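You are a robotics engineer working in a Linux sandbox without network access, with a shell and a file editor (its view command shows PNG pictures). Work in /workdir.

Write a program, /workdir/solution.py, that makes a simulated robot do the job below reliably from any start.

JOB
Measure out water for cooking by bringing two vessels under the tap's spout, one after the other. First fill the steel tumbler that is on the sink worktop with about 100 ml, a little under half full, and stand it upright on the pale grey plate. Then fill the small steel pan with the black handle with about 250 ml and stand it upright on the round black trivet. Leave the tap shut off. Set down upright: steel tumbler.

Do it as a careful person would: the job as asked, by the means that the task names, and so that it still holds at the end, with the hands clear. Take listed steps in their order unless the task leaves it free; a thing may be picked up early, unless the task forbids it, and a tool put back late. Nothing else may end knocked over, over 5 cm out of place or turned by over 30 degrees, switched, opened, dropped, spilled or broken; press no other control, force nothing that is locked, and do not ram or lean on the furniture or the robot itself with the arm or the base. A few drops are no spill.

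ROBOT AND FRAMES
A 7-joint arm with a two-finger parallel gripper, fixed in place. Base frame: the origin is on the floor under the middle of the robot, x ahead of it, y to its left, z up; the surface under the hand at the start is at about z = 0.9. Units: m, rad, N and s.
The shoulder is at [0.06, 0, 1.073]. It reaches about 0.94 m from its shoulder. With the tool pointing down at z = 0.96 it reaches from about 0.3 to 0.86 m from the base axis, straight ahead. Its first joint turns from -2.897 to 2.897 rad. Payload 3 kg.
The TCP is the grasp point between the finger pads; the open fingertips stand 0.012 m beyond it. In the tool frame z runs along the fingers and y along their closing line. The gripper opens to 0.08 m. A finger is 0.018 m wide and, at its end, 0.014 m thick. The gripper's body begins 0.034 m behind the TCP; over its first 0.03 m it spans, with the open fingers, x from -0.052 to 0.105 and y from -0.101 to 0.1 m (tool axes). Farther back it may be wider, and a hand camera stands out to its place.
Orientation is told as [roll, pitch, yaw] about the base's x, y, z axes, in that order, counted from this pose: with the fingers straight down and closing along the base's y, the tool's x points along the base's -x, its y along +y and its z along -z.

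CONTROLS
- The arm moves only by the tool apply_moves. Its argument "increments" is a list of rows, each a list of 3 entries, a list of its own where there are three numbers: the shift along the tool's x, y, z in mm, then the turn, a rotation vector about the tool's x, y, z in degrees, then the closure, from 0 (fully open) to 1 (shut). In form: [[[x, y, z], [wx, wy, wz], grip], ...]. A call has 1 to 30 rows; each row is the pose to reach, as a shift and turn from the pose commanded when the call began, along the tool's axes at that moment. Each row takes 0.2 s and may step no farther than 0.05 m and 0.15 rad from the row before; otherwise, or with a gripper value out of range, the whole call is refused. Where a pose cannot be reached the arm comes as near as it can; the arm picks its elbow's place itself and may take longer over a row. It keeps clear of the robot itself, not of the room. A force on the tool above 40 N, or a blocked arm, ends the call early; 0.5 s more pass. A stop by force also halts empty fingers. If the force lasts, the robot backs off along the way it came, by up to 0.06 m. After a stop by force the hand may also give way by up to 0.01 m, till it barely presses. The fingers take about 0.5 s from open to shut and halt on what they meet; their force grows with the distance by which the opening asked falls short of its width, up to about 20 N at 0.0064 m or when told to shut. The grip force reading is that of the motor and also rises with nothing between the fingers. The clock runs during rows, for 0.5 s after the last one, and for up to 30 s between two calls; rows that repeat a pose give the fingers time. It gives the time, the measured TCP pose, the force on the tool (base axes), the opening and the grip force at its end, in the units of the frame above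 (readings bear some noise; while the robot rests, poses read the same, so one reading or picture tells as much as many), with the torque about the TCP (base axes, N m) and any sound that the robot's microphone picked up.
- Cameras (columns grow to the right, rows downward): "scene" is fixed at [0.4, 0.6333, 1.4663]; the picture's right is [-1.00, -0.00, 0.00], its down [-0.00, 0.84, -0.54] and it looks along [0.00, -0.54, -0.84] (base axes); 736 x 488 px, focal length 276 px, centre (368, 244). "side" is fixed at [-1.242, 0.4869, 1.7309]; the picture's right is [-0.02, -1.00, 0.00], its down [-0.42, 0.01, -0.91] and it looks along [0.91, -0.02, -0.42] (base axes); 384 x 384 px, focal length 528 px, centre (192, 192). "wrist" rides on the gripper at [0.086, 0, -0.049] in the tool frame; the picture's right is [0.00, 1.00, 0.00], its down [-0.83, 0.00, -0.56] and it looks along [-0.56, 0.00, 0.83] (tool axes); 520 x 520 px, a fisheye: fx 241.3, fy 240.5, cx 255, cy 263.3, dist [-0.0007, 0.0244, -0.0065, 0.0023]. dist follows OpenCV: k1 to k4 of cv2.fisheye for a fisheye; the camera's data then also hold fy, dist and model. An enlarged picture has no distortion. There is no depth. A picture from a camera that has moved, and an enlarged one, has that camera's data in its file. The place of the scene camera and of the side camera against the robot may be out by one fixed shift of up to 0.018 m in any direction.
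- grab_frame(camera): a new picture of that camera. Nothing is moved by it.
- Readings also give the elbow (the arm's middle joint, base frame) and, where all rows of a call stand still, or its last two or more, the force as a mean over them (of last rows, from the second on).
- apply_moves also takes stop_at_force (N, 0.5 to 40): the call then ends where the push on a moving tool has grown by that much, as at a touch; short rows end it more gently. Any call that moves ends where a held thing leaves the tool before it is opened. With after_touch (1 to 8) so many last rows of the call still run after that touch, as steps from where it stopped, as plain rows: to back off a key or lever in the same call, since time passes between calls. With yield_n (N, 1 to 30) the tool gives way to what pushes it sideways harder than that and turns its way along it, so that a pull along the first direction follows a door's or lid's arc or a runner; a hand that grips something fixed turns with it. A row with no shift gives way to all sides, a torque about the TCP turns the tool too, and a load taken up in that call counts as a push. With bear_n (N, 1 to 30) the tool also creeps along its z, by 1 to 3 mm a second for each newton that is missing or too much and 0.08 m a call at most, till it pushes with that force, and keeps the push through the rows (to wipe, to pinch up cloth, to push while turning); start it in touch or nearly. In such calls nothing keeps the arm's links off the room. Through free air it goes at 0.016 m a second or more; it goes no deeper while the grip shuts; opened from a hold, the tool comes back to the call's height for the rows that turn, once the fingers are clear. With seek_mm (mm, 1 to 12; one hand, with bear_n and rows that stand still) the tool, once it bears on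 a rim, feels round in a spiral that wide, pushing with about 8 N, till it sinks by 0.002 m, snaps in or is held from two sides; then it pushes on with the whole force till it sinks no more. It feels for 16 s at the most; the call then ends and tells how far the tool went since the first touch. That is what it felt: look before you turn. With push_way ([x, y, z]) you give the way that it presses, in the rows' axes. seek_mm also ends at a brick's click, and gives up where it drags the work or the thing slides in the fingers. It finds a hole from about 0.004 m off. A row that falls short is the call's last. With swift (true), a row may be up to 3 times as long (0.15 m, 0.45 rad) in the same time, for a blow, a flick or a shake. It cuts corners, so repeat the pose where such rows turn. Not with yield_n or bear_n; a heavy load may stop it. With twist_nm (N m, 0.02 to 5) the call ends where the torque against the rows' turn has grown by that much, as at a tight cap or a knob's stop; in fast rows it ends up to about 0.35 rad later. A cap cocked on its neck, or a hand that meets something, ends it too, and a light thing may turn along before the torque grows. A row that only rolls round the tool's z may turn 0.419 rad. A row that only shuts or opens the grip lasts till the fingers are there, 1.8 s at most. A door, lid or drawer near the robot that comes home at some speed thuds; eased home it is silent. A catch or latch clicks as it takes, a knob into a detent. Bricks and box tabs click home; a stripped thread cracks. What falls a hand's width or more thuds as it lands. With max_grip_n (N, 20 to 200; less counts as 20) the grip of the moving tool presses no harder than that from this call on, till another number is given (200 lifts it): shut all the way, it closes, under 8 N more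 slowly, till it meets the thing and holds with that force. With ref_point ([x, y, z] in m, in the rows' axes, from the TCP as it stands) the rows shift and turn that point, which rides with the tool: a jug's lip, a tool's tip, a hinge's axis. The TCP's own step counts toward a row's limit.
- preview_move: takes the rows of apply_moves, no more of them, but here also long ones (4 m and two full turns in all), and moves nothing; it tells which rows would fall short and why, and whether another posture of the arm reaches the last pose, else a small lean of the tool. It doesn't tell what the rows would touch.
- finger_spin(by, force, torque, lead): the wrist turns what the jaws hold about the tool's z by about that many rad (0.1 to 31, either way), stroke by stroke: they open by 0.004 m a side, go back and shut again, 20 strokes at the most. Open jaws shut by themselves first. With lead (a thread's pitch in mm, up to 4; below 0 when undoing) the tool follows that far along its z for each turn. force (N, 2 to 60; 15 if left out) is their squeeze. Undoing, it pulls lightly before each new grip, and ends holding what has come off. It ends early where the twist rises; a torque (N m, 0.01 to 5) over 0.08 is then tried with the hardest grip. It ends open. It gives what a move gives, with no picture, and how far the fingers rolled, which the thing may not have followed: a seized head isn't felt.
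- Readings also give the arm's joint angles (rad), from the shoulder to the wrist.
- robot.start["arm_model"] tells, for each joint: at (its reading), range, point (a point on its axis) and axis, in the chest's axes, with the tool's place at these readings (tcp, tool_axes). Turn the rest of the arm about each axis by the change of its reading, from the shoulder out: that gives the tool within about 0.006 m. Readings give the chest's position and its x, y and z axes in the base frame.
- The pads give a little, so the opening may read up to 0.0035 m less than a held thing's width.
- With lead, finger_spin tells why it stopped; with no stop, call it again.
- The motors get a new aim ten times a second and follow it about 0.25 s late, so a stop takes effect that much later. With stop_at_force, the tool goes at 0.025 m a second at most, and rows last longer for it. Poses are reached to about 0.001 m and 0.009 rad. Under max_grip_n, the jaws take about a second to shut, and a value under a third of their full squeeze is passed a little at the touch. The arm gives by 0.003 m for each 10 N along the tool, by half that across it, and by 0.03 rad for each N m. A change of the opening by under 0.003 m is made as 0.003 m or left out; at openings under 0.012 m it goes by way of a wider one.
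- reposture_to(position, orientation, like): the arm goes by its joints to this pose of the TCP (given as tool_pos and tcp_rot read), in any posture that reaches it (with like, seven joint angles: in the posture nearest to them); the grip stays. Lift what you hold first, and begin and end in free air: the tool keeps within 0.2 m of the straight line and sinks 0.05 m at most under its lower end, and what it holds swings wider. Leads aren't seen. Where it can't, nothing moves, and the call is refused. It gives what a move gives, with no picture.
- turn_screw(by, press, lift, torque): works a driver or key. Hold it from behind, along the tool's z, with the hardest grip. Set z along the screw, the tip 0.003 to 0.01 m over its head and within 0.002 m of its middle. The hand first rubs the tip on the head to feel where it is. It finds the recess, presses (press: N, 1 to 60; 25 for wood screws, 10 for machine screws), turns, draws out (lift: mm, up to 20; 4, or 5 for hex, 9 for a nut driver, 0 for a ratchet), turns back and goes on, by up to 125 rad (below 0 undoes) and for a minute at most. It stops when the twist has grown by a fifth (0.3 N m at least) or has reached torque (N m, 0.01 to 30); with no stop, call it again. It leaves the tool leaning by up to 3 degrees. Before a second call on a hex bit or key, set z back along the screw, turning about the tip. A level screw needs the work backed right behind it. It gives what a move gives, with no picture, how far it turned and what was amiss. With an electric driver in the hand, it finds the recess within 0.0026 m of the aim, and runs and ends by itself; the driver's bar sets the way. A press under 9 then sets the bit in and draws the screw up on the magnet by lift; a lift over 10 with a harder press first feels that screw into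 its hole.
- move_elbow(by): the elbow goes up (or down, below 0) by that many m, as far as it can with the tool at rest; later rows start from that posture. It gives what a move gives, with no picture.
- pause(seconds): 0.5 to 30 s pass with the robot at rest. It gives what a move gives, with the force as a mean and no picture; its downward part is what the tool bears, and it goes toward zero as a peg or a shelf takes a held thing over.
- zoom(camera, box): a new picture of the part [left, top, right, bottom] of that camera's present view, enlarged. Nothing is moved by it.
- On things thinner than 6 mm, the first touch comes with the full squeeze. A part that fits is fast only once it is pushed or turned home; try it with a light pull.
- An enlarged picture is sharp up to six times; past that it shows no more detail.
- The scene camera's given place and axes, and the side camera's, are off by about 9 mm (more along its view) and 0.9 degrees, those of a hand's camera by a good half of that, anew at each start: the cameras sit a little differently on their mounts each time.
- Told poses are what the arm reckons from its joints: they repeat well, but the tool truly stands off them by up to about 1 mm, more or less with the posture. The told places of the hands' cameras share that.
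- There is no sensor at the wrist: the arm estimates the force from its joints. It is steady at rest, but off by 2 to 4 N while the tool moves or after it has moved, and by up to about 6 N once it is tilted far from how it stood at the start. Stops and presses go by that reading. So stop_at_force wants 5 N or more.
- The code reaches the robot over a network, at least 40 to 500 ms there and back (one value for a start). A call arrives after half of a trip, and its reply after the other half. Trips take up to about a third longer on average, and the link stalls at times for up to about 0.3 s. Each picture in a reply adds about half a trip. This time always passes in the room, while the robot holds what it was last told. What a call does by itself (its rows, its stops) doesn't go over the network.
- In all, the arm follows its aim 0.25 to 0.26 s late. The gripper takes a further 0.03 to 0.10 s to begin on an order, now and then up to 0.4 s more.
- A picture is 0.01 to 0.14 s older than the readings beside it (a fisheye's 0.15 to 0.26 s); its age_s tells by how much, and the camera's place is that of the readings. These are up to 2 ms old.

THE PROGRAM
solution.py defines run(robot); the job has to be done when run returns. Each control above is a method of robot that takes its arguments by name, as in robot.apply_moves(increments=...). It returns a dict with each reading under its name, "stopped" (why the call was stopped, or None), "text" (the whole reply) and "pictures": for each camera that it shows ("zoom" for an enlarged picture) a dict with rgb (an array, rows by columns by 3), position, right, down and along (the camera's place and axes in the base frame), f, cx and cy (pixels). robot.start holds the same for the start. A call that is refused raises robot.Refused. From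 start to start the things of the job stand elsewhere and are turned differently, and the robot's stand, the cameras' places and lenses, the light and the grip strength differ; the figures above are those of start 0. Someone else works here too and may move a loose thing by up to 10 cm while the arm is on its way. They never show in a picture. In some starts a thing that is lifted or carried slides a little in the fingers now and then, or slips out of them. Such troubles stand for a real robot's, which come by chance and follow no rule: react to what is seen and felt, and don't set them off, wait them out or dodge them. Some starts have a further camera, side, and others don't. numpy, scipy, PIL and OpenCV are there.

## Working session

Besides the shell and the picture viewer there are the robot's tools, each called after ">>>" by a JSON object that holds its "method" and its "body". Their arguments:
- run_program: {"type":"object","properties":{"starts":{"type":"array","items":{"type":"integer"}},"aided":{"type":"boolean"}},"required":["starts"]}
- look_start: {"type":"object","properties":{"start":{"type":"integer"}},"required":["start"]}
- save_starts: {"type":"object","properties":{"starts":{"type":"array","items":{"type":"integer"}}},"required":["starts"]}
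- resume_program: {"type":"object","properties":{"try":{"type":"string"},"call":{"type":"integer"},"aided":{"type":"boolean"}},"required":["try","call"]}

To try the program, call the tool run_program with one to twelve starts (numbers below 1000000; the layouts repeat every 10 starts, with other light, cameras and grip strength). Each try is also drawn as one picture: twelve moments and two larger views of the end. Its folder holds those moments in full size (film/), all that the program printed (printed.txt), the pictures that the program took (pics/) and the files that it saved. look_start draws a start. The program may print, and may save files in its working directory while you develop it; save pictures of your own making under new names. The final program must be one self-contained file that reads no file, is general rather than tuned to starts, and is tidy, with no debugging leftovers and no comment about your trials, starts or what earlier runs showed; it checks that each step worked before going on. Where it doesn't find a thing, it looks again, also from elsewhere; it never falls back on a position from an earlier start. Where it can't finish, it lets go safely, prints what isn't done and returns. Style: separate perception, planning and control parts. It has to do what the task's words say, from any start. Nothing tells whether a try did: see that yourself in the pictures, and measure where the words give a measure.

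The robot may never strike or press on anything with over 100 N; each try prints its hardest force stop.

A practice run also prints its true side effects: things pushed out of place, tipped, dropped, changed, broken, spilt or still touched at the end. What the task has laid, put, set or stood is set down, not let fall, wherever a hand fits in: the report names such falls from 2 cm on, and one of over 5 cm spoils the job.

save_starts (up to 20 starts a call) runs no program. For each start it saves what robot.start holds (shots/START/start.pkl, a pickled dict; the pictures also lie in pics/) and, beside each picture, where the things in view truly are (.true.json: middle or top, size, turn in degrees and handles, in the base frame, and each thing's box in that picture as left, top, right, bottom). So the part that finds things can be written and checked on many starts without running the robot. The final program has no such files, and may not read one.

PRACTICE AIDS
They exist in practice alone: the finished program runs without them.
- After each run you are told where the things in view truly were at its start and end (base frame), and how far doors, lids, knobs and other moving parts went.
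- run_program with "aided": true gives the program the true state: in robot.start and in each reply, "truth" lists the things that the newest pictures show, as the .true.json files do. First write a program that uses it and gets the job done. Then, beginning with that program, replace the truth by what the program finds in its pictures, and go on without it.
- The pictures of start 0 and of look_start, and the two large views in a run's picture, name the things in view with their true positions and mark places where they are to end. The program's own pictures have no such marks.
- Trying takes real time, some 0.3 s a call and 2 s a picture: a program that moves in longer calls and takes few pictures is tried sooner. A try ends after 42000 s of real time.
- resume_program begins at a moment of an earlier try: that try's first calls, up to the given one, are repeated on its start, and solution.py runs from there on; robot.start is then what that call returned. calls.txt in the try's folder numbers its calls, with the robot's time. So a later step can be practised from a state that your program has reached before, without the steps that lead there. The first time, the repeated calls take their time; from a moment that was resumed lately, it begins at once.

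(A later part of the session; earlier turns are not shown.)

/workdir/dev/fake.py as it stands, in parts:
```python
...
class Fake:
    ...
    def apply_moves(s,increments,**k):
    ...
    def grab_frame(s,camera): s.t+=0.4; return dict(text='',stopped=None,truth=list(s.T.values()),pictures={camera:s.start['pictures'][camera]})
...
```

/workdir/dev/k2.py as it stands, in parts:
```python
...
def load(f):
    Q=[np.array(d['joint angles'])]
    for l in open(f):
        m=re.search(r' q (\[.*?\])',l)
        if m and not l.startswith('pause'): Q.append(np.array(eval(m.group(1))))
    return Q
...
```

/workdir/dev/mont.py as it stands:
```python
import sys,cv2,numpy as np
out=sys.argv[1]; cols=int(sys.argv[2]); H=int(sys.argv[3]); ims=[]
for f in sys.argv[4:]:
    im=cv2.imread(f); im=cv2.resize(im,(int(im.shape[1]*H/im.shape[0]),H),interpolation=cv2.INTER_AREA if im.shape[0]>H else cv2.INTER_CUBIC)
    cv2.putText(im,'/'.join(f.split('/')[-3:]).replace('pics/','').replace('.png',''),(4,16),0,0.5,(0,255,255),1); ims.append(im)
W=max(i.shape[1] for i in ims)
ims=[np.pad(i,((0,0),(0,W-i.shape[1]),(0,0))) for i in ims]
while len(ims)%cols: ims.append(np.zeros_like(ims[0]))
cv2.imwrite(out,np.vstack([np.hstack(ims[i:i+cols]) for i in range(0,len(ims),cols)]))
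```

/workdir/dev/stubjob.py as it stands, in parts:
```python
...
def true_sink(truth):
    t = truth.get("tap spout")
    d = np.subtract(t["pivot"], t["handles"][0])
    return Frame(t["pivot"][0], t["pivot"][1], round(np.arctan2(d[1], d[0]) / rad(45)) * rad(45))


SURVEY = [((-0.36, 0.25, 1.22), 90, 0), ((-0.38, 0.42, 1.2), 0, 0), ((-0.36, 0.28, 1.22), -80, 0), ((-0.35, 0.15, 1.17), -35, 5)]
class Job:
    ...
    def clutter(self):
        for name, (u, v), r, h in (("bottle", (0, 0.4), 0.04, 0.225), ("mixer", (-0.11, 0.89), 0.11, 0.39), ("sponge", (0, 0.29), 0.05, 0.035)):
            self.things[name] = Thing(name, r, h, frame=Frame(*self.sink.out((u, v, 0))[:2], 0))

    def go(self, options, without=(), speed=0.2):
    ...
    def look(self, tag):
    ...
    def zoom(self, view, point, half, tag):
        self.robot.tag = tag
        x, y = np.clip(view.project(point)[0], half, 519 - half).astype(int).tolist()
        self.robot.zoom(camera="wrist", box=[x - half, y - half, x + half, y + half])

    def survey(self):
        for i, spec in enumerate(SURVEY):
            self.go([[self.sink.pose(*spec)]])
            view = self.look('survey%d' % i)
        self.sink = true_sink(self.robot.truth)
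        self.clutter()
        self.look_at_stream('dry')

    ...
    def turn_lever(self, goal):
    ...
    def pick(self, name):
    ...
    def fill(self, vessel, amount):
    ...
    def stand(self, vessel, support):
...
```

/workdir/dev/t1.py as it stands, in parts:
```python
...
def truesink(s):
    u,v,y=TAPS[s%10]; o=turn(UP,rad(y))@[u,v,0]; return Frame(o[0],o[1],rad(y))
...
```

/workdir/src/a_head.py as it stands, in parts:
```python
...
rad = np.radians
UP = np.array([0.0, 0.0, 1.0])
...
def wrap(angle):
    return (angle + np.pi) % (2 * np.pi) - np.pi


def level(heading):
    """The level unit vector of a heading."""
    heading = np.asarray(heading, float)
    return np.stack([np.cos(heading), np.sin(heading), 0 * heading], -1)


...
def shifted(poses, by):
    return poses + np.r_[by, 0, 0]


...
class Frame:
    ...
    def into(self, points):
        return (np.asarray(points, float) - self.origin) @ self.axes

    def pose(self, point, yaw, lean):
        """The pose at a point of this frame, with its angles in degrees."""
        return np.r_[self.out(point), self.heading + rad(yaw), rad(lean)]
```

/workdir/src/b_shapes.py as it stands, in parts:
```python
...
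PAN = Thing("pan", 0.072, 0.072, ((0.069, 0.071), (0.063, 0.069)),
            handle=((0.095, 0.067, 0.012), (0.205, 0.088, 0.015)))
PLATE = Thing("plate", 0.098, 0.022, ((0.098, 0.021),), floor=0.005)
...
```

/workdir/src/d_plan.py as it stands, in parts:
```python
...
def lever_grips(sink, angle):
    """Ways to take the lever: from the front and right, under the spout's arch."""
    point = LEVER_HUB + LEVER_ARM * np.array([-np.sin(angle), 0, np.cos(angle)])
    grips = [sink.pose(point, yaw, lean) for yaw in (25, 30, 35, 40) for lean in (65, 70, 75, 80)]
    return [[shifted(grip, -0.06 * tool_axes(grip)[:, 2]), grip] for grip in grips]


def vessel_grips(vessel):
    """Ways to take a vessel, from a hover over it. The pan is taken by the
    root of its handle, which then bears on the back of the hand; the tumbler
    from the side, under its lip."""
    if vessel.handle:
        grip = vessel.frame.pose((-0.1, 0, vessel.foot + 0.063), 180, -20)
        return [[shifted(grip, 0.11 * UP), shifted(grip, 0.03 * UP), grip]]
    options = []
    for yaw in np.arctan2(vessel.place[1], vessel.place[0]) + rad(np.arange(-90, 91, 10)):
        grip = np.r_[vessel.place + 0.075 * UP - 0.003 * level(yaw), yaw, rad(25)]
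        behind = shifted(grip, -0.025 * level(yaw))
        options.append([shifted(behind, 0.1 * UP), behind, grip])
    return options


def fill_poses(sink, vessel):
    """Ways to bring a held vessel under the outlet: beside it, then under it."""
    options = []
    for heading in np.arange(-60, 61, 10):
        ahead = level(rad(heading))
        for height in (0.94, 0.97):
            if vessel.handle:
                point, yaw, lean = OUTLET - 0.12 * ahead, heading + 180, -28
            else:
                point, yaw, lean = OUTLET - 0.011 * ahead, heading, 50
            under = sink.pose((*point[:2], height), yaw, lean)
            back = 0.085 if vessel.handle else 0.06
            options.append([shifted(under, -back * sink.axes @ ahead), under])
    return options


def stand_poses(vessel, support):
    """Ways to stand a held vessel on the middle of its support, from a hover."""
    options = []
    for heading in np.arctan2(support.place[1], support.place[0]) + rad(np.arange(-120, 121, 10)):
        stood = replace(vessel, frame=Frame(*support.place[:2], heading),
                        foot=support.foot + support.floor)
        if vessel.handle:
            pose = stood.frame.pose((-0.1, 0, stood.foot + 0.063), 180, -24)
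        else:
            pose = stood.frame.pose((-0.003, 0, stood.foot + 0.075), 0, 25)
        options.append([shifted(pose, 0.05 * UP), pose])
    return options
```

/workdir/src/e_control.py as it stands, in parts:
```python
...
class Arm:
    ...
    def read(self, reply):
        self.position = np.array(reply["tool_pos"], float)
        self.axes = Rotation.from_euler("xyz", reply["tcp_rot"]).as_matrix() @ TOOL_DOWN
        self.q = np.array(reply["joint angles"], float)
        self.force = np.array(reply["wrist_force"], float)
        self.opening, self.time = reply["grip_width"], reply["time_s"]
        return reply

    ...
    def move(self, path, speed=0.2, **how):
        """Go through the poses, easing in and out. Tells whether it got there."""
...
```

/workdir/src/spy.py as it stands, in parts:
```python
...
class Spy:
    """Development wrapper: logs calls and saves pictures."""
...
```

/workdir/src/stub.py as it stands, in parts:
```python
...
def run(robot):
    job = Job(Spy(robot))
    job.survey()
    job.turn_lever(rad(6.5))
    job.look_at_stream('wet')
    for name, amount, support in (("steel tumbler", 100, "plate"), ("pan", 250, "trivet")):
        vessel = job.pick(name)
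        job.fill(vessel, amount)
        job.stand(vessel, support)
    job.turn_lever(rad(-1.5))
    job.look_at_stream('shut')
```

View /workdir/v/m.png

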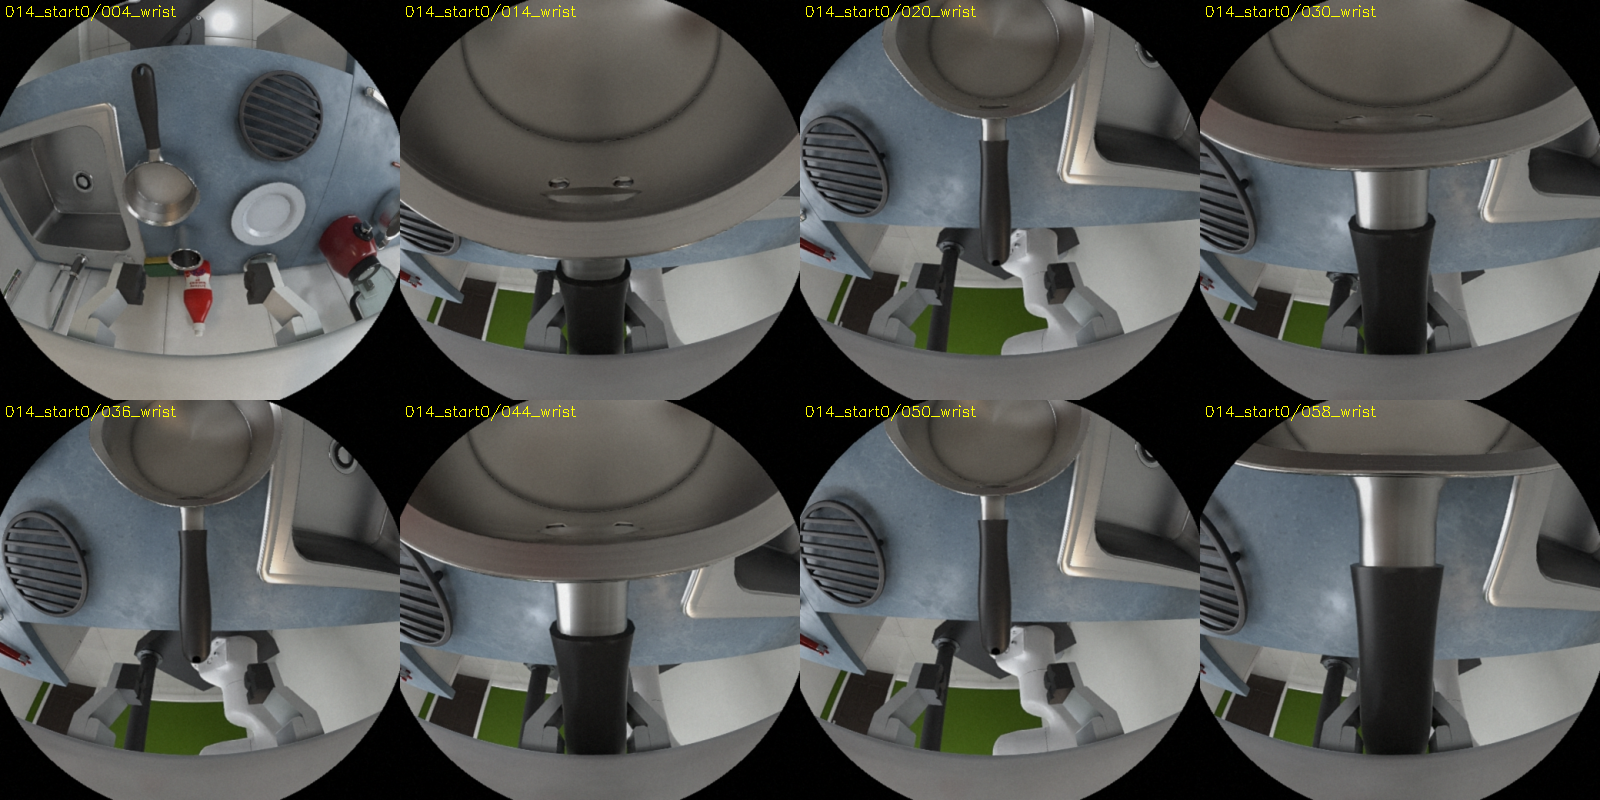

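```bash
cd /workdir; python3 - <<'E'
s=open('src/d_plan.py').read()
s=s.replace("grip = vessel.frame.pose((-0.1, 0, vessel.foot + 0.063), 180, -20)","grip = vessel.frame.pose((-0.135, 0, vessel.foot + 0.049), 180, 0)")
s=s.replace("shifted(grip, 0.11 * UP), shifted(grip, 0.03 * UP), grip","shifted(grip, 0.14 * UP), shifted(grip, 0.05 * UP), grip")
s=s.replace("OUTLET - 0.12 * ahead, heading + 180, -28","OUTLET - 0.155 * ahead, heading + 180, -8")
s=s.replace("stood.frame.pose((-0.1, 0, stood.foot + 0.063), 180, -24)","stood.frame.pose((-0.135, 0, stood.foot + 0.049), 180, -2)")
open('src/d_plan.py','w').write(s)
s=open('src/b_shapes.py').read()
s=s.replace("((0.095, 0.067, 0.012), (0.205, 0.088, 0.015))","((0.095, 0.063, 0.012), (0.205, 0.085, 0.015))")
open('src/b_shapes.py','w').write(s)
E
cat > dev/e7.py <<'E'

def run(robot):
    job = Job(Spy(robot))
    arm = job.arm
    job.go([[job.sink.pose(*SURVEY[1])]])
    job.look('s')
    job.sink = true_sink(job.robot.truth)
    job.clutter()
    job.turn_lever(rad(9))
    def rows(ds, **kw):
        R = arm.aim[1]
        arm.read(job.robot.apply_moves(increments=[[(np.array(d) @ R * 1000).tolist(), [0, 0, 0], 1.0] for d in ds], **kw))
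    vessel = job.pick('pan')
    print(job.robot.truth['milk pan'])
    job.fill(vessel, 480)
    print(job.robot.truth['milk pan'])
    rows([(0, 0, 0.045), (0, 0, 0.045), (0, 0, 0), (0, 0, 0), (0, 0, 0.045), (0, 0, 0), (0, 0, 0)])
    print(job.robot.truth['milk pan'])
    job.stand(vessel, 'trivet')
    c = job.things['pan'].place
    for k in (0.02, 0.13):
        job.go([[np.r_[c + 0.18 * UP + k * level(yaw), yaw, 0]] for yaw in rad(np.arange(0, 360, 30))])
        view = job.look('level_pan')
        job.zoom(view, c + 0.04 * UP, 110, 'zlevel_pan')
E
cd src; cat a_head.py b_shapes.py ../dev/see0.py d_plan.py e_control.py spy.py ../dev/stubjob.py ../dev/e7.py > ../solution.py
```

```text
(no output)
```

>>> {"method": "run_program", "body": {"starts": [0], "aided": true}}

```text
start 0: the program crashed; ended at 6 s after 2 calls; force stops 0; side effects: none; picture: runs/015_start0/film.png
truly, at the start (base frame, m): steel tumbler middle [0.403, 0.591, 0.947], turned -50.0 degrees; side plate middle [0.218, 0.697, 0.911], turned 38.0 degrees; milk pan middle [0.27, 0.402, 0.949], turned -135.0 degrees; trivet middle [0.062, 0.52, 0.909], turned -58.0 degrees; washing-up liquid middle [0.481, 0.707, 1.012], turned -45.0 degrees; mixer jar middle [0.095, 0.951, 1.153], turned -45.0 degrees
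truly, at the end (base frame, m): steel tumbler middle [0.403, 0.591, 0.947], turned -50.0 degrees; side plate middle [0.218, 0.697, 0.911], turned 38.0 degrees; milk pan middle [0.27, 0.402, 0.949], turned -135.0 degrees; trivet middle [0.062, 0.52, 0.909], turned -58.0 degrees; washing-up liquid middle [0.481, 0.707, 1.012], turned -45.0 degrees
  #0 start t 0.0 (0s) p [0.1661, 0.5233, 1.1955] r [0.0, 0.0, 0.0] F [0.0, 0.0, 0.0] T [0.0, 0.0, 0.0] w 0.08 0.1 q [1.35, -0.09, 0.02, 1.86, 0.0, 1.38, 1.37]  
   plan cost 3.6 clear 0.049 at [0, 1, 3] swivel 0.13 end -0.08 [0.214 0.434 1.2  ] [44.  0.] [ 1.32 -0.32 -0.08  2.08 -0.02  1.38  0.48]
  #1 apply t 5.2 (6s) p [0.2142, 0.4337, 1.1998] r [0.003, 0.0, 0.768] F [1.1, -0.5, -1.8] T [0.05, 0.13, -0.16] w 0.08 0.2 q [1.31, -0.32, -0.07, 2.08, -0.02, 1.38, 0.48]  
s
  #2 grab_frame (7s) {'camera': 'wrist'}
Traceback (most recent call last):
  File "solution.py", line 817, in run
    job.sink = true_sink(job.robot.truth)
               ~~~~~~~~~^^^^^^^^^^^^^^^^^
  File "solution.py", line 649, in true_sink
    d = np.subtract(t["pivot"], t["handles"][0])
                    ~^^^^^^^^^
TypeError: 'NoneType' object is not subscriptable
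```

```bash
cd /workdir; cut -c1-230 runs/015_start0/printed.txt | sed 's/ q \[[^]]*\]//' | grep -v -E 'grab_frame' | sed -n '22,120p'; R=runs/015_start0/pics; python3 dev/mont.py v/m.png 4 400 $(ls $R/*.png | tail -n 16)
```

```text
(no output)
```

View /workdir/v/m.png

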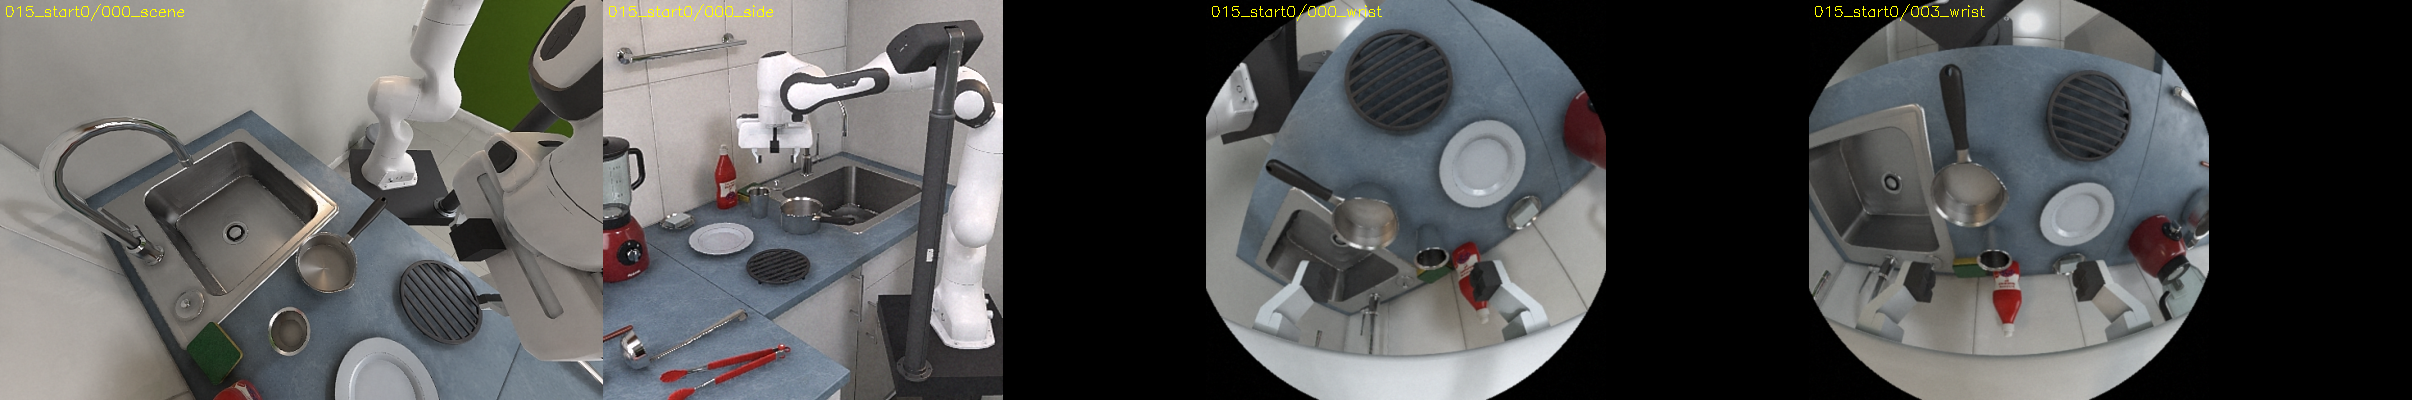

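```bash
cd /workdir; python3 - <<'E'
s=open('dev/e7.py').read()
s=s.replace("""    job.go([[job.sink.pose(*SURVEY[1])]])
    job.look('s')
    job.sink = true_sink(job.robot.truth)
    job.clutter()
""","    job.survey()\n")
open('dev/e7.py','w').write(s)
E
cd src; cat a_head.py b_shapes.py ../dev/see0.py d_plan.py e_control.py spy.py ../dev/stubjob.py ../dev/e7.py > ../solution.py
```

```text
(no output)
```

>>> {"method": "run_program", "body": {"starts": [0], "aided": true}}

```text
start 0: the program ran to its end; ended at 138 s after 81 calls; force stops 0; side effects: none; picture: runs/016_start0/film.png
truly, at the start (base frame, m): steel tumbler middle [0.403, 0.591, 0.947], turned -50.0 degrees; side plate middle [0.218, 0.697, 0.911], turned 38.0 degrees; milk pan middle [0.27, 0.402, 0.949], turned -135.0 degrees; trivet middle [0.062, 0.52, 0.909], turned -58.0 degrees; washing-up liquid middle [0.481, 0.707, 1.012], turned -45.0 degrees; mixer jar middle [0.095, 0.951, 1.153], turned -45.0 degrees
truly, at the end (base frame, m): steel tumbler middle [0.403, 0.591, 0.947], turned -50.0 degrees; side plate middle [0.218, 0.697, 0.911], turned 38.0 degrees; milk pan middle [0.063, 0.444, 0.967], turned -87.0 degrees; trivet middle [0.062, 0.52, 0.909], turned -58.0 degrees
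truly, parts that move: tap spout turns from 0 (shut) to 60 (open) degrees: 0 at the start, 0 to 0 on the way, -0 at the end; tap lever turns from 0 (shut) to 40 (open) degrees: 0 at the start, 0 to 9.1 on the way, 9.1 at the end; mixer speed dial turns from 0 (shut) to 120 (open) degrees: 0 at the start, 0 to 0 on the way, 0 at the end
7} stopped in row 8: the force on the tool changed by as much as was asked; the commanded pose now lies on the row's line, as far along as the tool got
      TRUE milk pan [0.063, 0.443, 0.967] tilt 1 yaw -87.0 now None in tool [ 0.059 -0.003  0.003]
  #69 apply t 121.0 (387s) p [0.0688, 0.3858, 0.9684] r [0.0, 0.031, -1.515] F [1.5, -0.8, 2.2] T [-0.11, 0.12, -0.06] w 0.0557 0.1 q [1.28, -0.36, 0.28, 2.74, 0.15, 0.72, -3.33]  
  #70 apply t 124.4 (393s) p [0.0691, 0.3866, 1.0962] r [0.0, 0.031, -1.515] F [0.4, -0.5, -1.1] T [-0.04, 0.1, -0.03] w 0.0557 0.1 q [1.3, -0.55, 0.22, 2.54, 0.14, 1.12, -3.34]  
stood_pan
  #71 grab_frame (394s) {'camera': 'wrist'}
   upright [ 1.55 -0.55  0.    2.55  0.    1.11 -3.22] gap 0.063 dev 0.003
  #72 repos t 126.2 (396s) p [0.0696, 0.384, 1.0975] r [0.002, 0.031, -1.515] F [-0.7, -1.4, -1.5] T [0.08, 0.06, -0.1] w 0.0557 0.2 q [1.55, -0.55, -0.0, 2.54, 0.0, 1.11, -3.22] {'position': [0.0693, 0.3842, 1.0972], 'like': [1.5452816399097093, -0.5484116801021015, 6.3799397482331e-07, 2.548306654002809, 0.003208083965615725, 1.1068416769503928, -3.224300865351688], 'orientation': [0.0, 0.03490658503988659, -1.5149339476590873]} 
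   plan cost 1.2 clear 0.072 at [23, 1, 4] swivel 0.02 end 0.02 [0.063 0.445 1.098] [270.   0.] [ 1.54 -0.33  0.02  2.35  0.01  1.12 -3.15]
  #73 apply t 128.6 (399s) p [0.0624, 0.4454, 1.0977] r [0.0, 0.007, -1.567] F [0.5, -1.8, -0.7] T [0.09, 0.09, -0.05] w 0.0557 0.0 q [1.54, -0.33, 0.02, 2.36, 0.01, 1.11, -3.16]  
level_pan
  #74 grab_frame (400s) {'camera': 'wrist'}
  #75 zoom (401s) {'camera': 'wrist', 'box': [146, 27, 366, 247]}
   plan cost 2.2 clear 0.046 at [23, 1, 3] swivel 0.03 end 0.03 [0.063 0.5   1.098] [270.   0.] [ 1.54 -0.16  0.03  2.18  0.01  1.12 -3.15]
  #76 apply t 132.3 (405s) p [0.063, 0.4996, 1.0975] r [-0.002, -0.004, -1.576] F [1.5, -1.0, -0.1] T [0.07, 0.09, -0.01] w 0.0557 0.0 q [1.53, -0.16, 0.04, 2.18, 0.01, 1.12, -3.15]  
level_pan
  #77 grab_frame (406s) {'camera': 'wrist'}
  #78 zoom (407s) {'camera': 'wrist', 'box': [145, 90, 365, 310]}
   plan cost 2.1 clear 0.051 at [0, 1, 3] swivel 0.07 end 0.03 [0.063 0.39  1.098] [270.   0.] [ 1.53 -0.51  0.03  2.51  0.02  1.14 -3.16]
  #79 apply t 136.8 (413s) p [0.0627, 0.3894, 1.0976] r [-0.002, -0.002, -1.571] F [0.6, 0.2, 0.1] T [0.0, 0.22, 0.0] w 0.0557 0.1 q [1.54, -0.51, 0.02, 2.51, 0.01, 1.14, -3.16]  
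level_pan
  #80 grab_frame (414s) {'camera': 'wrist'}
  #81 zoom (415s) {'camera': 'wrist', 'box': [145, 0, 365, 220]}
```

```bash
cd /workdir; cut -c1-230 runs/016_start0/printed.txt | sed 's/ q \[[^]]*\]//' | grep -v -E 'grab_frame' | sed -n '/hover_pan/,$p'; R=runs/016_start0/pics; python3 dev/mont.py v/m.png 4 400 $(ls $R/*.png | grep -v scene | tail -n 12)
```

```text
hover_pan
  #31 apply t 62.0 (120s) p [0.2295, 0.3568, 0.9985] r [-0.002, 0.007, -2.358] F [-0.4, -1.8, 0.5] T [0.18, 0.02, -0.02] w 0.0559 0.0  
near_pan
  #33 apply t 65.4 (126s) p [0.2303, 0.3571, 0.9498] r [-0.002, -0.005, -2.358] F [-0.6, -2.0, -0.3] T [0.23, -0.02, 0.11] w 0.0559 0.1 {'stop_at_force': 10} 
  #34 apply t 66.6 (128s) p [0.2303, 0.3572, 0.9501] r [-0.003, -0.009, -2.358] F [-0.8, -2.0, -0.3] T [0.21, -0.01, 0.12] w 0.0053 19.4  
gripped_pan
  #36 apply t 69.2 (133s) p [0.2296, 0.3564, 0.9881] r [0.003, -0.004, -2.36] F [1.2, -1.1, -4.6] T [-0.26, 0.41, -0.08] w 0.0053 19.9  
      TRUE milk pan [0.269, 0.401, 0.986] tilt 1 yaw -135.0 now None in tool [ 0.059 -0.004  0.002]
lifted_pan
{'name': 'milk pan', 'centre': [0.269, 0.401, 0.986], 'size': [0.288, 0.145, 0.098], 'yaw': -135.0, 'tilt': 1, 'foot_top_z': [0.934, 1.038], 'handles': [[0.211, 0.338, 1.014]]}
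   plan cost 9.2 clear 0.069 at [26, 1, 35] swivel 0.22 end 0.10 [0.472 0.276 0.97 ] [185.  -8.] [ 0.5  -0.06  0.1   2.46 -0.11  0.62 -2.54]
  #38 apply t 74.0 (143s) p [0.3878, 0.2693, 0.9696] r [-0.012, 0.138, -3.047] F [1.2, -0.7, -4.4] T [0.05, 0.57, -0.03] w 0.0053 19.9  
      TRUE milk pan [0.446, 0.279, 0.975] tilt 7 yaw -174.0 now None in tool [ 0.059 -0.004  0.003]
beside_pan
  #40 apply t 76.3 (162s) p [0.4724, 0.2755, 0.9705] r [0.007, 0.141, -3.06] F [1.2, -0.2, -4.1] T [-0.06, 0.55, 0.02] w 0.0053 20.2  
      TRUE milk pan [0.531, 0.284, 0.977] tilt 7 yaw -175.0 now None in tool [ 0.059 -0.004  0.002]
  #41 pause t 77.6 (186s) p [0.4721, 0.2754, 0.9704] r [0.007, 0.139, -3.06] F [1.2, -0.2, -4.2] T [-0.07, 0.56, 0.02] w 0.0053 19.8 {'seconds': 0.5} 
  #42 pause t 78.9 (198s) p [0.4721, 0.2754, 0.9703] r [0.007, 0.139, -3.06] F [1.2, -0.3, -4.4] T [-0.06, 0.58, 0.02] w 0.0053 20.0 {'seconds': 0.5} 
  #43 pause t 80.1 (208s) p [0.4721, 0.2754, 0.9703] r [0.007, 0.139, -3.06] F [1.1, -0.3, -4.6] T [-0.06, 0.58, 0.02] w 0.0053 20.4 {'seconds': 0.5} 
  #44 pause t 81.4 (215s) p [0.4721, 0.2754, 0.9702] r [0.007, 0.138, -3.059] F [1.1, -0.3, -4.6] T [-0.06, 0.61, 0.02] w 0.0053 19.9 {'seconds': 0.5} 
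  #45 pause t 82.8 (220s) p [0.4721, 0.2754, 0.9701] r [0.007, 0.138, -3.059] F [1.1, -0.2, -4.9] T [-0.07, 0.65, 0.01] w 0.0053 19.7 {'seconds': 0.5} 
  #46 pause t 84.0 (223s) p [0.4717, 0.2756, 0.9705] r [0.009, 0.147, -3.06] F [0.2, 0.7, -5.9] T [-0.13, 0.6, -0.03] w 0.0053 20.0 {'seconds': 0.5} 
  #47 pause t 85.4 (226s) p [0.4717, 0.2756, 0.9704] r [0.009, 0.145, -3.06] F [0.1, 0.6, -6.1] T [-0.13, 0.61, -0.03] w 0.0053 20.1 {'seconds': 0.5} 
  #48 pause t 86.7 (229s) p [0.4717, 0.2756, 0.9704] r [0.009, 0.145, -3.06] F [0.2, 0.6, -6.2] T [-0.13, 0.65, -0.03] w 0.0053 20.3 {'seconds': 0.5} 
  #49 pause t 88.0 (232s) p [0.4717, 0.2756, 0.9703] r [0.009, 0.145, -3.06] F [0.3, 0.7, -6.4] T [-0.14, 0.68, -0.04] w 0.0053 19.9 {'seconds': 0.5} 
  #50 pause t 89.2 (235s) p [0.4717, 0.2756, 0.9703] r [0.009, 0.143, -3.06] F [0.3, 0.6, -6.6] T [-0.13, 0.71, -0.03] w 0.0053 20.0 {'seconds': 0.5} 
  #51 pause t 90.5 (237s) p [0.4717, 0.2756, 0.9702] r [0.009, 0.143, -3.06] F [0.3, 0.7, -6.8] T [-0.14, 0.72, -0.03] w 0.0053 20.1 {'seconds': 0.5} 
  #52 pause t 91.8 (241s) p [0.4716, 0.2756, 0.9701] r [0.009, 0.141, -3.06] F [0.2, 0.6, -6.9] T [-0.14, 0.75, -0.03] w 0.0053 20.4 {'seconds': 0.5} 
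  #53 pause t 93.1 (244s) p [0.4717, 0.2756, 0.9701] r [0.009, 0.141, -3.06] F [0.3, 0.6, -7.0] T [-0.13, 0.76, -0.03] w 0.0053 19.6 {'seconds': 0.5} 
  #54 pause t 94.4 (250s) p [0.4716, 0.2756, 0.9701] r [0.009, 0.141, -3.06] F [0.2, 0.6, -7.1] T [-0.14, 0.77, -0.03] w 0.0053 20.0 {'seconds': 0.5} 
  #55 pause t 95.7 (256s) p [0.4716, 0.2756, 0.97] r [0.009, 0.139, -3.059] F [0.2, 0.6, -7.3] T [-0.14, 0.79, -0.03] w 0.0053 20.3 {'seconds': 0.5} 
  #56 pause t 97.0 (259s) p [0.4714, 0.2756, 0.9698] r [0.009, 0.139, -3.059] F [0.2, 0.6, -7.5] T [-0.14, 0.82, -0.03] w 0.0053 20.2 {'seconds': 0.5} 
  #57 pause t 98.3 (261s) p [0.4714, 0.2756, 0.9698] r [0.009, 0.139, -3.059] F [0.2, 0.6, -7.7] T [-0.15, 0.84, -0.03] w 0.0053 19.7 {'seconds': 0.5} 
  #58 pause t 99.6 (263s) p [0.4714, 0.2756, 0.9697] r [0.009, 0.138, -3.059] F [0.3, 0.7, -7.9] T [-0.16, 0.86, -0.03] w 0.0053 20.3 {'seconds': 0.5} 
  #59 pause t 100.9 (266s) p [0.4714, 0.2756, 0.9697] r [0.009, 0.138, -3.059] F [0.2, 0.6, -8.1] T [-0.16, 0.88, -0.02] w 0.0053 19.8 {'seconds': 0.5} 
  #60 pause t 102.2 (269s) p [0.4714, 0.2756, 0.9696] r [0.009, 0.136, -3.059] F [0.2, 0.6, -8.3] T [-0.16, 0.91, -0.02] w 0.0053 19.9 {'seconds': 0.5} 
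flow 16.84 left 1.11
  #61 apply t 105.1 (281s) p [0.387, 0.269, 0.9702] r [0.002, 0.134, -3.051] F [3.3, -1.3, -8.0] T [0.01, 1.31, 0.04] w 0.0053 20.2  
      TRUE milk pan [0.445, 0.278, 0.975] tilt 6 yaw -175.0 now None in tool [ 0.059 -0.004  0.003]
in stream 28.80
filled_pan
{'name': 'milk pan', 'centre': [0.445, 0.278, 0.974], 'size': [0.288, 0.145, 0.098], 'yaw': -175.0, 'tilt': 6, 'foot_top_z': [0.909, 1.039], 'handles': [[0.358, 0.266, 0.992]]}
  #63 apply t 108.5 (307s) p [0.3873, 0.269, 0.9702] r [-0.003, 0.141, -3.051] F [-1.3, -2.3, -7.4] T [0.05, 0.94, -0.03] w 0.0053 19.7  
{'name': 'milk pan', 'centre': [0.445, 0.278, 0.975], 'size': [0.288, 0.145, 0.098], 'yaw': -175.0, 'tilt': 7, 'foot_top_z': [0.909, 1.041], 'handles': [[0.358, 0.266, 0.992]]}
   plan cost 39.8 clear 0.054 at [26, 0, 39] swivel 0.29 end 0.29 [0.07  0.385 0.967] [273.  -2.] [ 1.27 -0.36  0.29  2.75  0.16  0.71 -3.34]
  #64 apply t 114.7 (347s) p [0.0702, 0.385, 1.0156] r [0.015, 0.033, -1.513] F [1.2, -1.6, -7.5] T [-0.73, 0.05, -0.01] w 0.0053 20.2  
      TRUE milk pan [0.063, 0.444, 1.014] tilt 1 yaw -86.0 now None in tool [ 0.059 -0.004  0.003]
over_trivet
  #67 apply t 117.1 (364s) p [0.0695, 0.3855, 0.9865] r [-0.005, 0.035, -1.513] F [0.3, -0.3, -6.6] T [-0.93, 0.1, -0.01] w 0.0053 20.3  
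      TRUE milk pan [0.062, 0.444, 0.985] tilt 1 yaw -86.0 now None in tool [ 0.059 -0.004  0.004]
  #68 apply t 119.6 (378s) p [0.0693, 0.3842, 0.9672] r [0.0, 0.047, -1.523] F [-1.5, -0.2, -4.4] T [-0.84, -0.19, 0.08] w 0.0053 20.1 {'stop_at_force': 7} stopped in row 8: the force 
      TRUE milk pan [0.063, 0.443, 0.967] tilt 1 yaw -87.0 now None in tool [ 0.059 -0.003  0.003]
  #69 apply t 121.0 (387s) p [0.0688, 0.3858, 0.9684] r [0.0, 0.031, -1.515] F [1.5, -0.8, 2.2] T [-0.11, 0.12, -0.06] w 0.0557 0.1  
  #70 apply t 124.4 (393s) p [0.0691, 0.3866, 1.0962] r [0.0, 0.031, -1.515] F [0.4, -0.5, -1.1] T [-0.04, 0.1, -0.03] w 0.0557 0.1  
stood_pan
   upright [ 1.55 -0.55  0.    2.55  0.    1.11 -3.22] gap 0.063 dev 0.003
  #72 repos t 126.2 (396s) p [0.0696, 0.384, 1.0975] r [0.002, 0.031, -1.515] F [-0.7, -1.4, -1.5] T [0.08, 0.06, -0.1] w 0.0557 0.2 {'position': [0.0693, 0.3842, 1.0972], 'like': [1.5
   plan cost 1.2 clear 0.072 at [23, 1, 4] swivel 0.02 end 0.02 [0.063 0.445 1.098] [270.   0.] [ 1.54 -0.33  0.02  2.35  0.01  1.12 -3.15]
  #73 apply t 128.6 (399s) p [0.0624, 0.4454, 1.0977] r [0.0, 0.007, -1.567] F [0.5, -1.8, -0.7] T [0.09, 0.09, -0.05] w 0.0557 0.0  
level_pan
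  #75 zoom (401s) {'camera': 'wrist', 'box': [146, 27, 366, 247]}
   plan cost 2.2 clear 0.046 at [23, 1, 3] swivel 0.03 end 0.03 [0.063 0.5   1.098] [270.   0.] [ 1.54 -0.16  0.03  2.18  0.01  1.12 -3.15]
  #76 apply t 132.3 (405s) p [0.063, 0.4996, 1.0975] r [-0.002, -0.004, -1.576] F [1.5, -1.0, -0.1] T [0.07, 0.09, -0.01] w 0.0557 0.0  
level_pan
  #78 zoom (407s) {'camera': 'wrist', 'box': [145, 90, 365, 310]}
   plan cost 2.1 clear 0.051 at [0, 1, 3] swivel 0.07 end 0.03 [0.063 0.39  1.098] [270.   0.] [ 1.53 -0.51  0.03  2.51  0.02  1.14 -3.16]
  #79 apply t 136.8 (413s) p [0.0627, 0.3894, 1.0976] r [-0.002, -0.002, -1.571] F [0.6, 0.2, 0.1] T [0.0, 0.22, 0.0] w 0.0557 0.1  
level_pan
  #81 zoom (415s) {'camera': 'wrist', 'box': [145, 0, 365, 220]}
```

View /workdir/v/m.png

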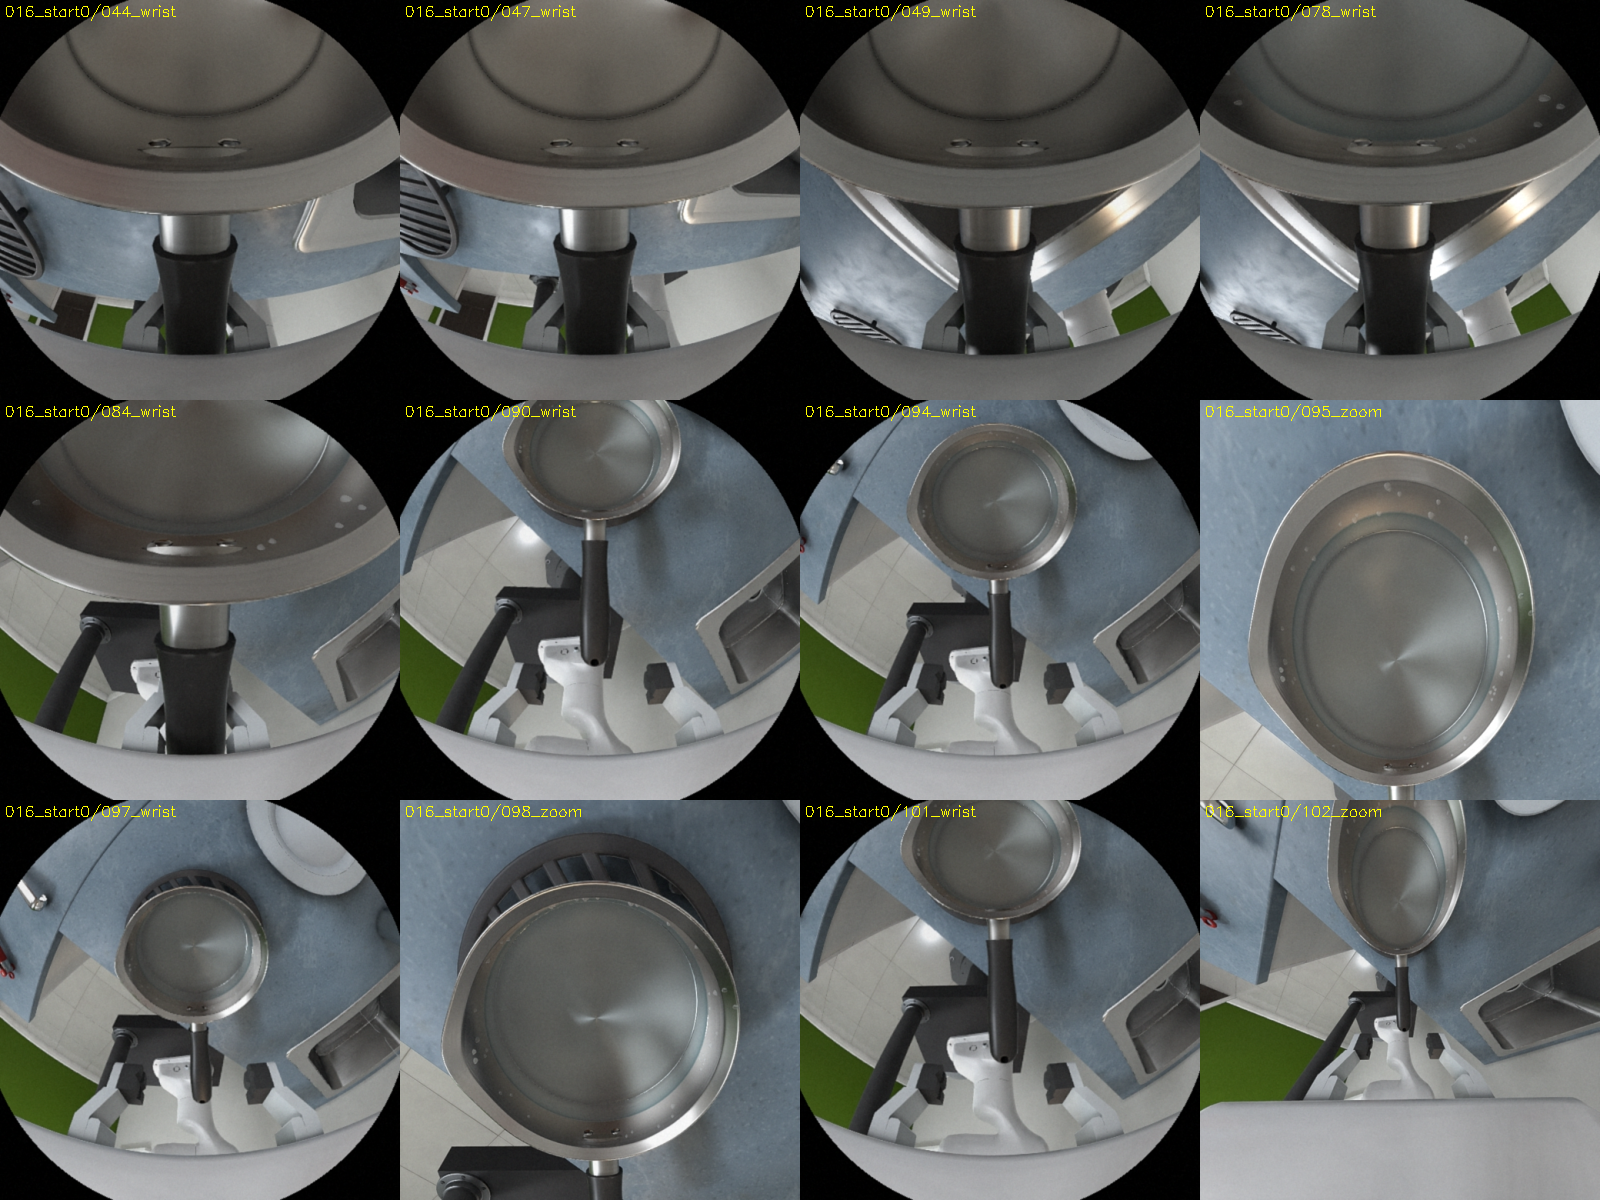

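```bash
cd /workdir/dev; cat > t2.py <<'E'
import json,glob
exec(open('t1.py').read().split("if __name__")[0])
for s in range(10):
    T=truesink(s); known={}
    for k in (s,s+10):
        for f in glob.glob(f'../shots/{k}/pics/*.true.json'):
            j=json.load(open(f))
            for t in (j if isinstance(j,list) else j.get('things',j.get('truth'))): known.setdefault(t['name'],t)
    print(s,'robot',np.round(T.into([0,0,0])[:2],2),end=' ')
    for n,t in known.items():
        if n.startswith('tap'): continue
        print('|',n[:7],np.round(T.into(t['centre'])[:2],2),*( [round(np.degrees(wrap(rad(t['yaw'])-T.heading)))] if 'pan' in n else []),end=' ')
    print()
E
python3 t2.py
cd /workdir; cat > dev/e8.py <<'E'

def run(robot):
    job = Job(Spy(robot))
    arm = job.arm
    job.survey()
    for name in ('steel tumbler', 'pan'):
        arm.grip(0.056 if name == "pan" else 0.08)
        option = job.go(vessel_grips(job.things[name]), without=(name,))
        job.look('hover_' + name)
        arm.move(option[1], 0.1)
        job.look('near_' + name)
        arm.move(option[0], 0.15)
    arm.grip(0.04)
    hover, grip = job.go(lever_grips(job.sink, 0), without=("lever", "hub"))
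    job.look('lever')
    job.robot.grab_frame(camera='scene')
E
cd src; cat a_head.py b_shapes.py ../dev/see0.py d_plan.py e_control.py spy.py ../dev/stubjob.py ../dev/e8.py > ../solution.py; sed -i "s/^        self.look_at_stream('dry')/        pass/" ../solution.py
```

```text
0 robot [-0.84  0.24] | steel t [-0.14  0.37] | side pl [-0.19  0.58] | milk pa [-0.36  0.33] -180 | trivet [-0.43  0.56] | washing [0.  0.4] | mixer j [-0.1   0.84] 
1 robot [-0.79  0.19] | steel t [-0.14  0.29] | side pl [-0.19  0.52] | milk pa [-0.36  0.33] -180 | trivet [-0.41  0.57] 
2 robot [-0.84  0.24] | steel t [-0.15  0.28] | side pl [-0.19  0.52] | milk pa [-0.36  0.33] -180 | trivet [-0.44  0.63] 
3 robot [-0.79  0.24] | steel t [-0.14  0.32] | side pl [-0.19  0.52] | milk pa [-0.36  0.33] -180 | trivet [-0.4   0.62] 
4 robot [-0.84  0.19] | steel t [-0.16  0.39] | side pl [-0.17  0.56] | milk pa [-0.36  0.33] -180 | trivet [-0.41  0.59] 
5 robot [-0.84  0.24] | steel t [-0.11  0.35] | side pl [-0.19  0.52] | milk pa [-0.36  0.33] -180 | trivet [-0.46  0.61] 
6 robot [-0.89  0.24] | steel t [-0.11  0.34] | side pl [-0.17  0.54] | milk pa [-0.36  0.33] -180 | trivet [-0.45  0.58] 
7 robot [-0.79  0.24] | steel t [-0.09  0.34] | side pl [-0.21  0.58] | milk pa [-0.3   0.32] 5 | trivet [-0.45  0.62] 
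8 robot [-0.89  0.19] | steel t [-0.11  0.33] | side pl [-0.19  0.52] | milk pa [-0.36  0.33] -180 | trivet [-0.44  0.6 ] 
9 robot [-0.79  0.24] | steel t [-0.12  0.34] | side pl [-0.18  0.57] | milk pa [-0.36  0.33] -180 | trivet [-0.41  0.57] 
```

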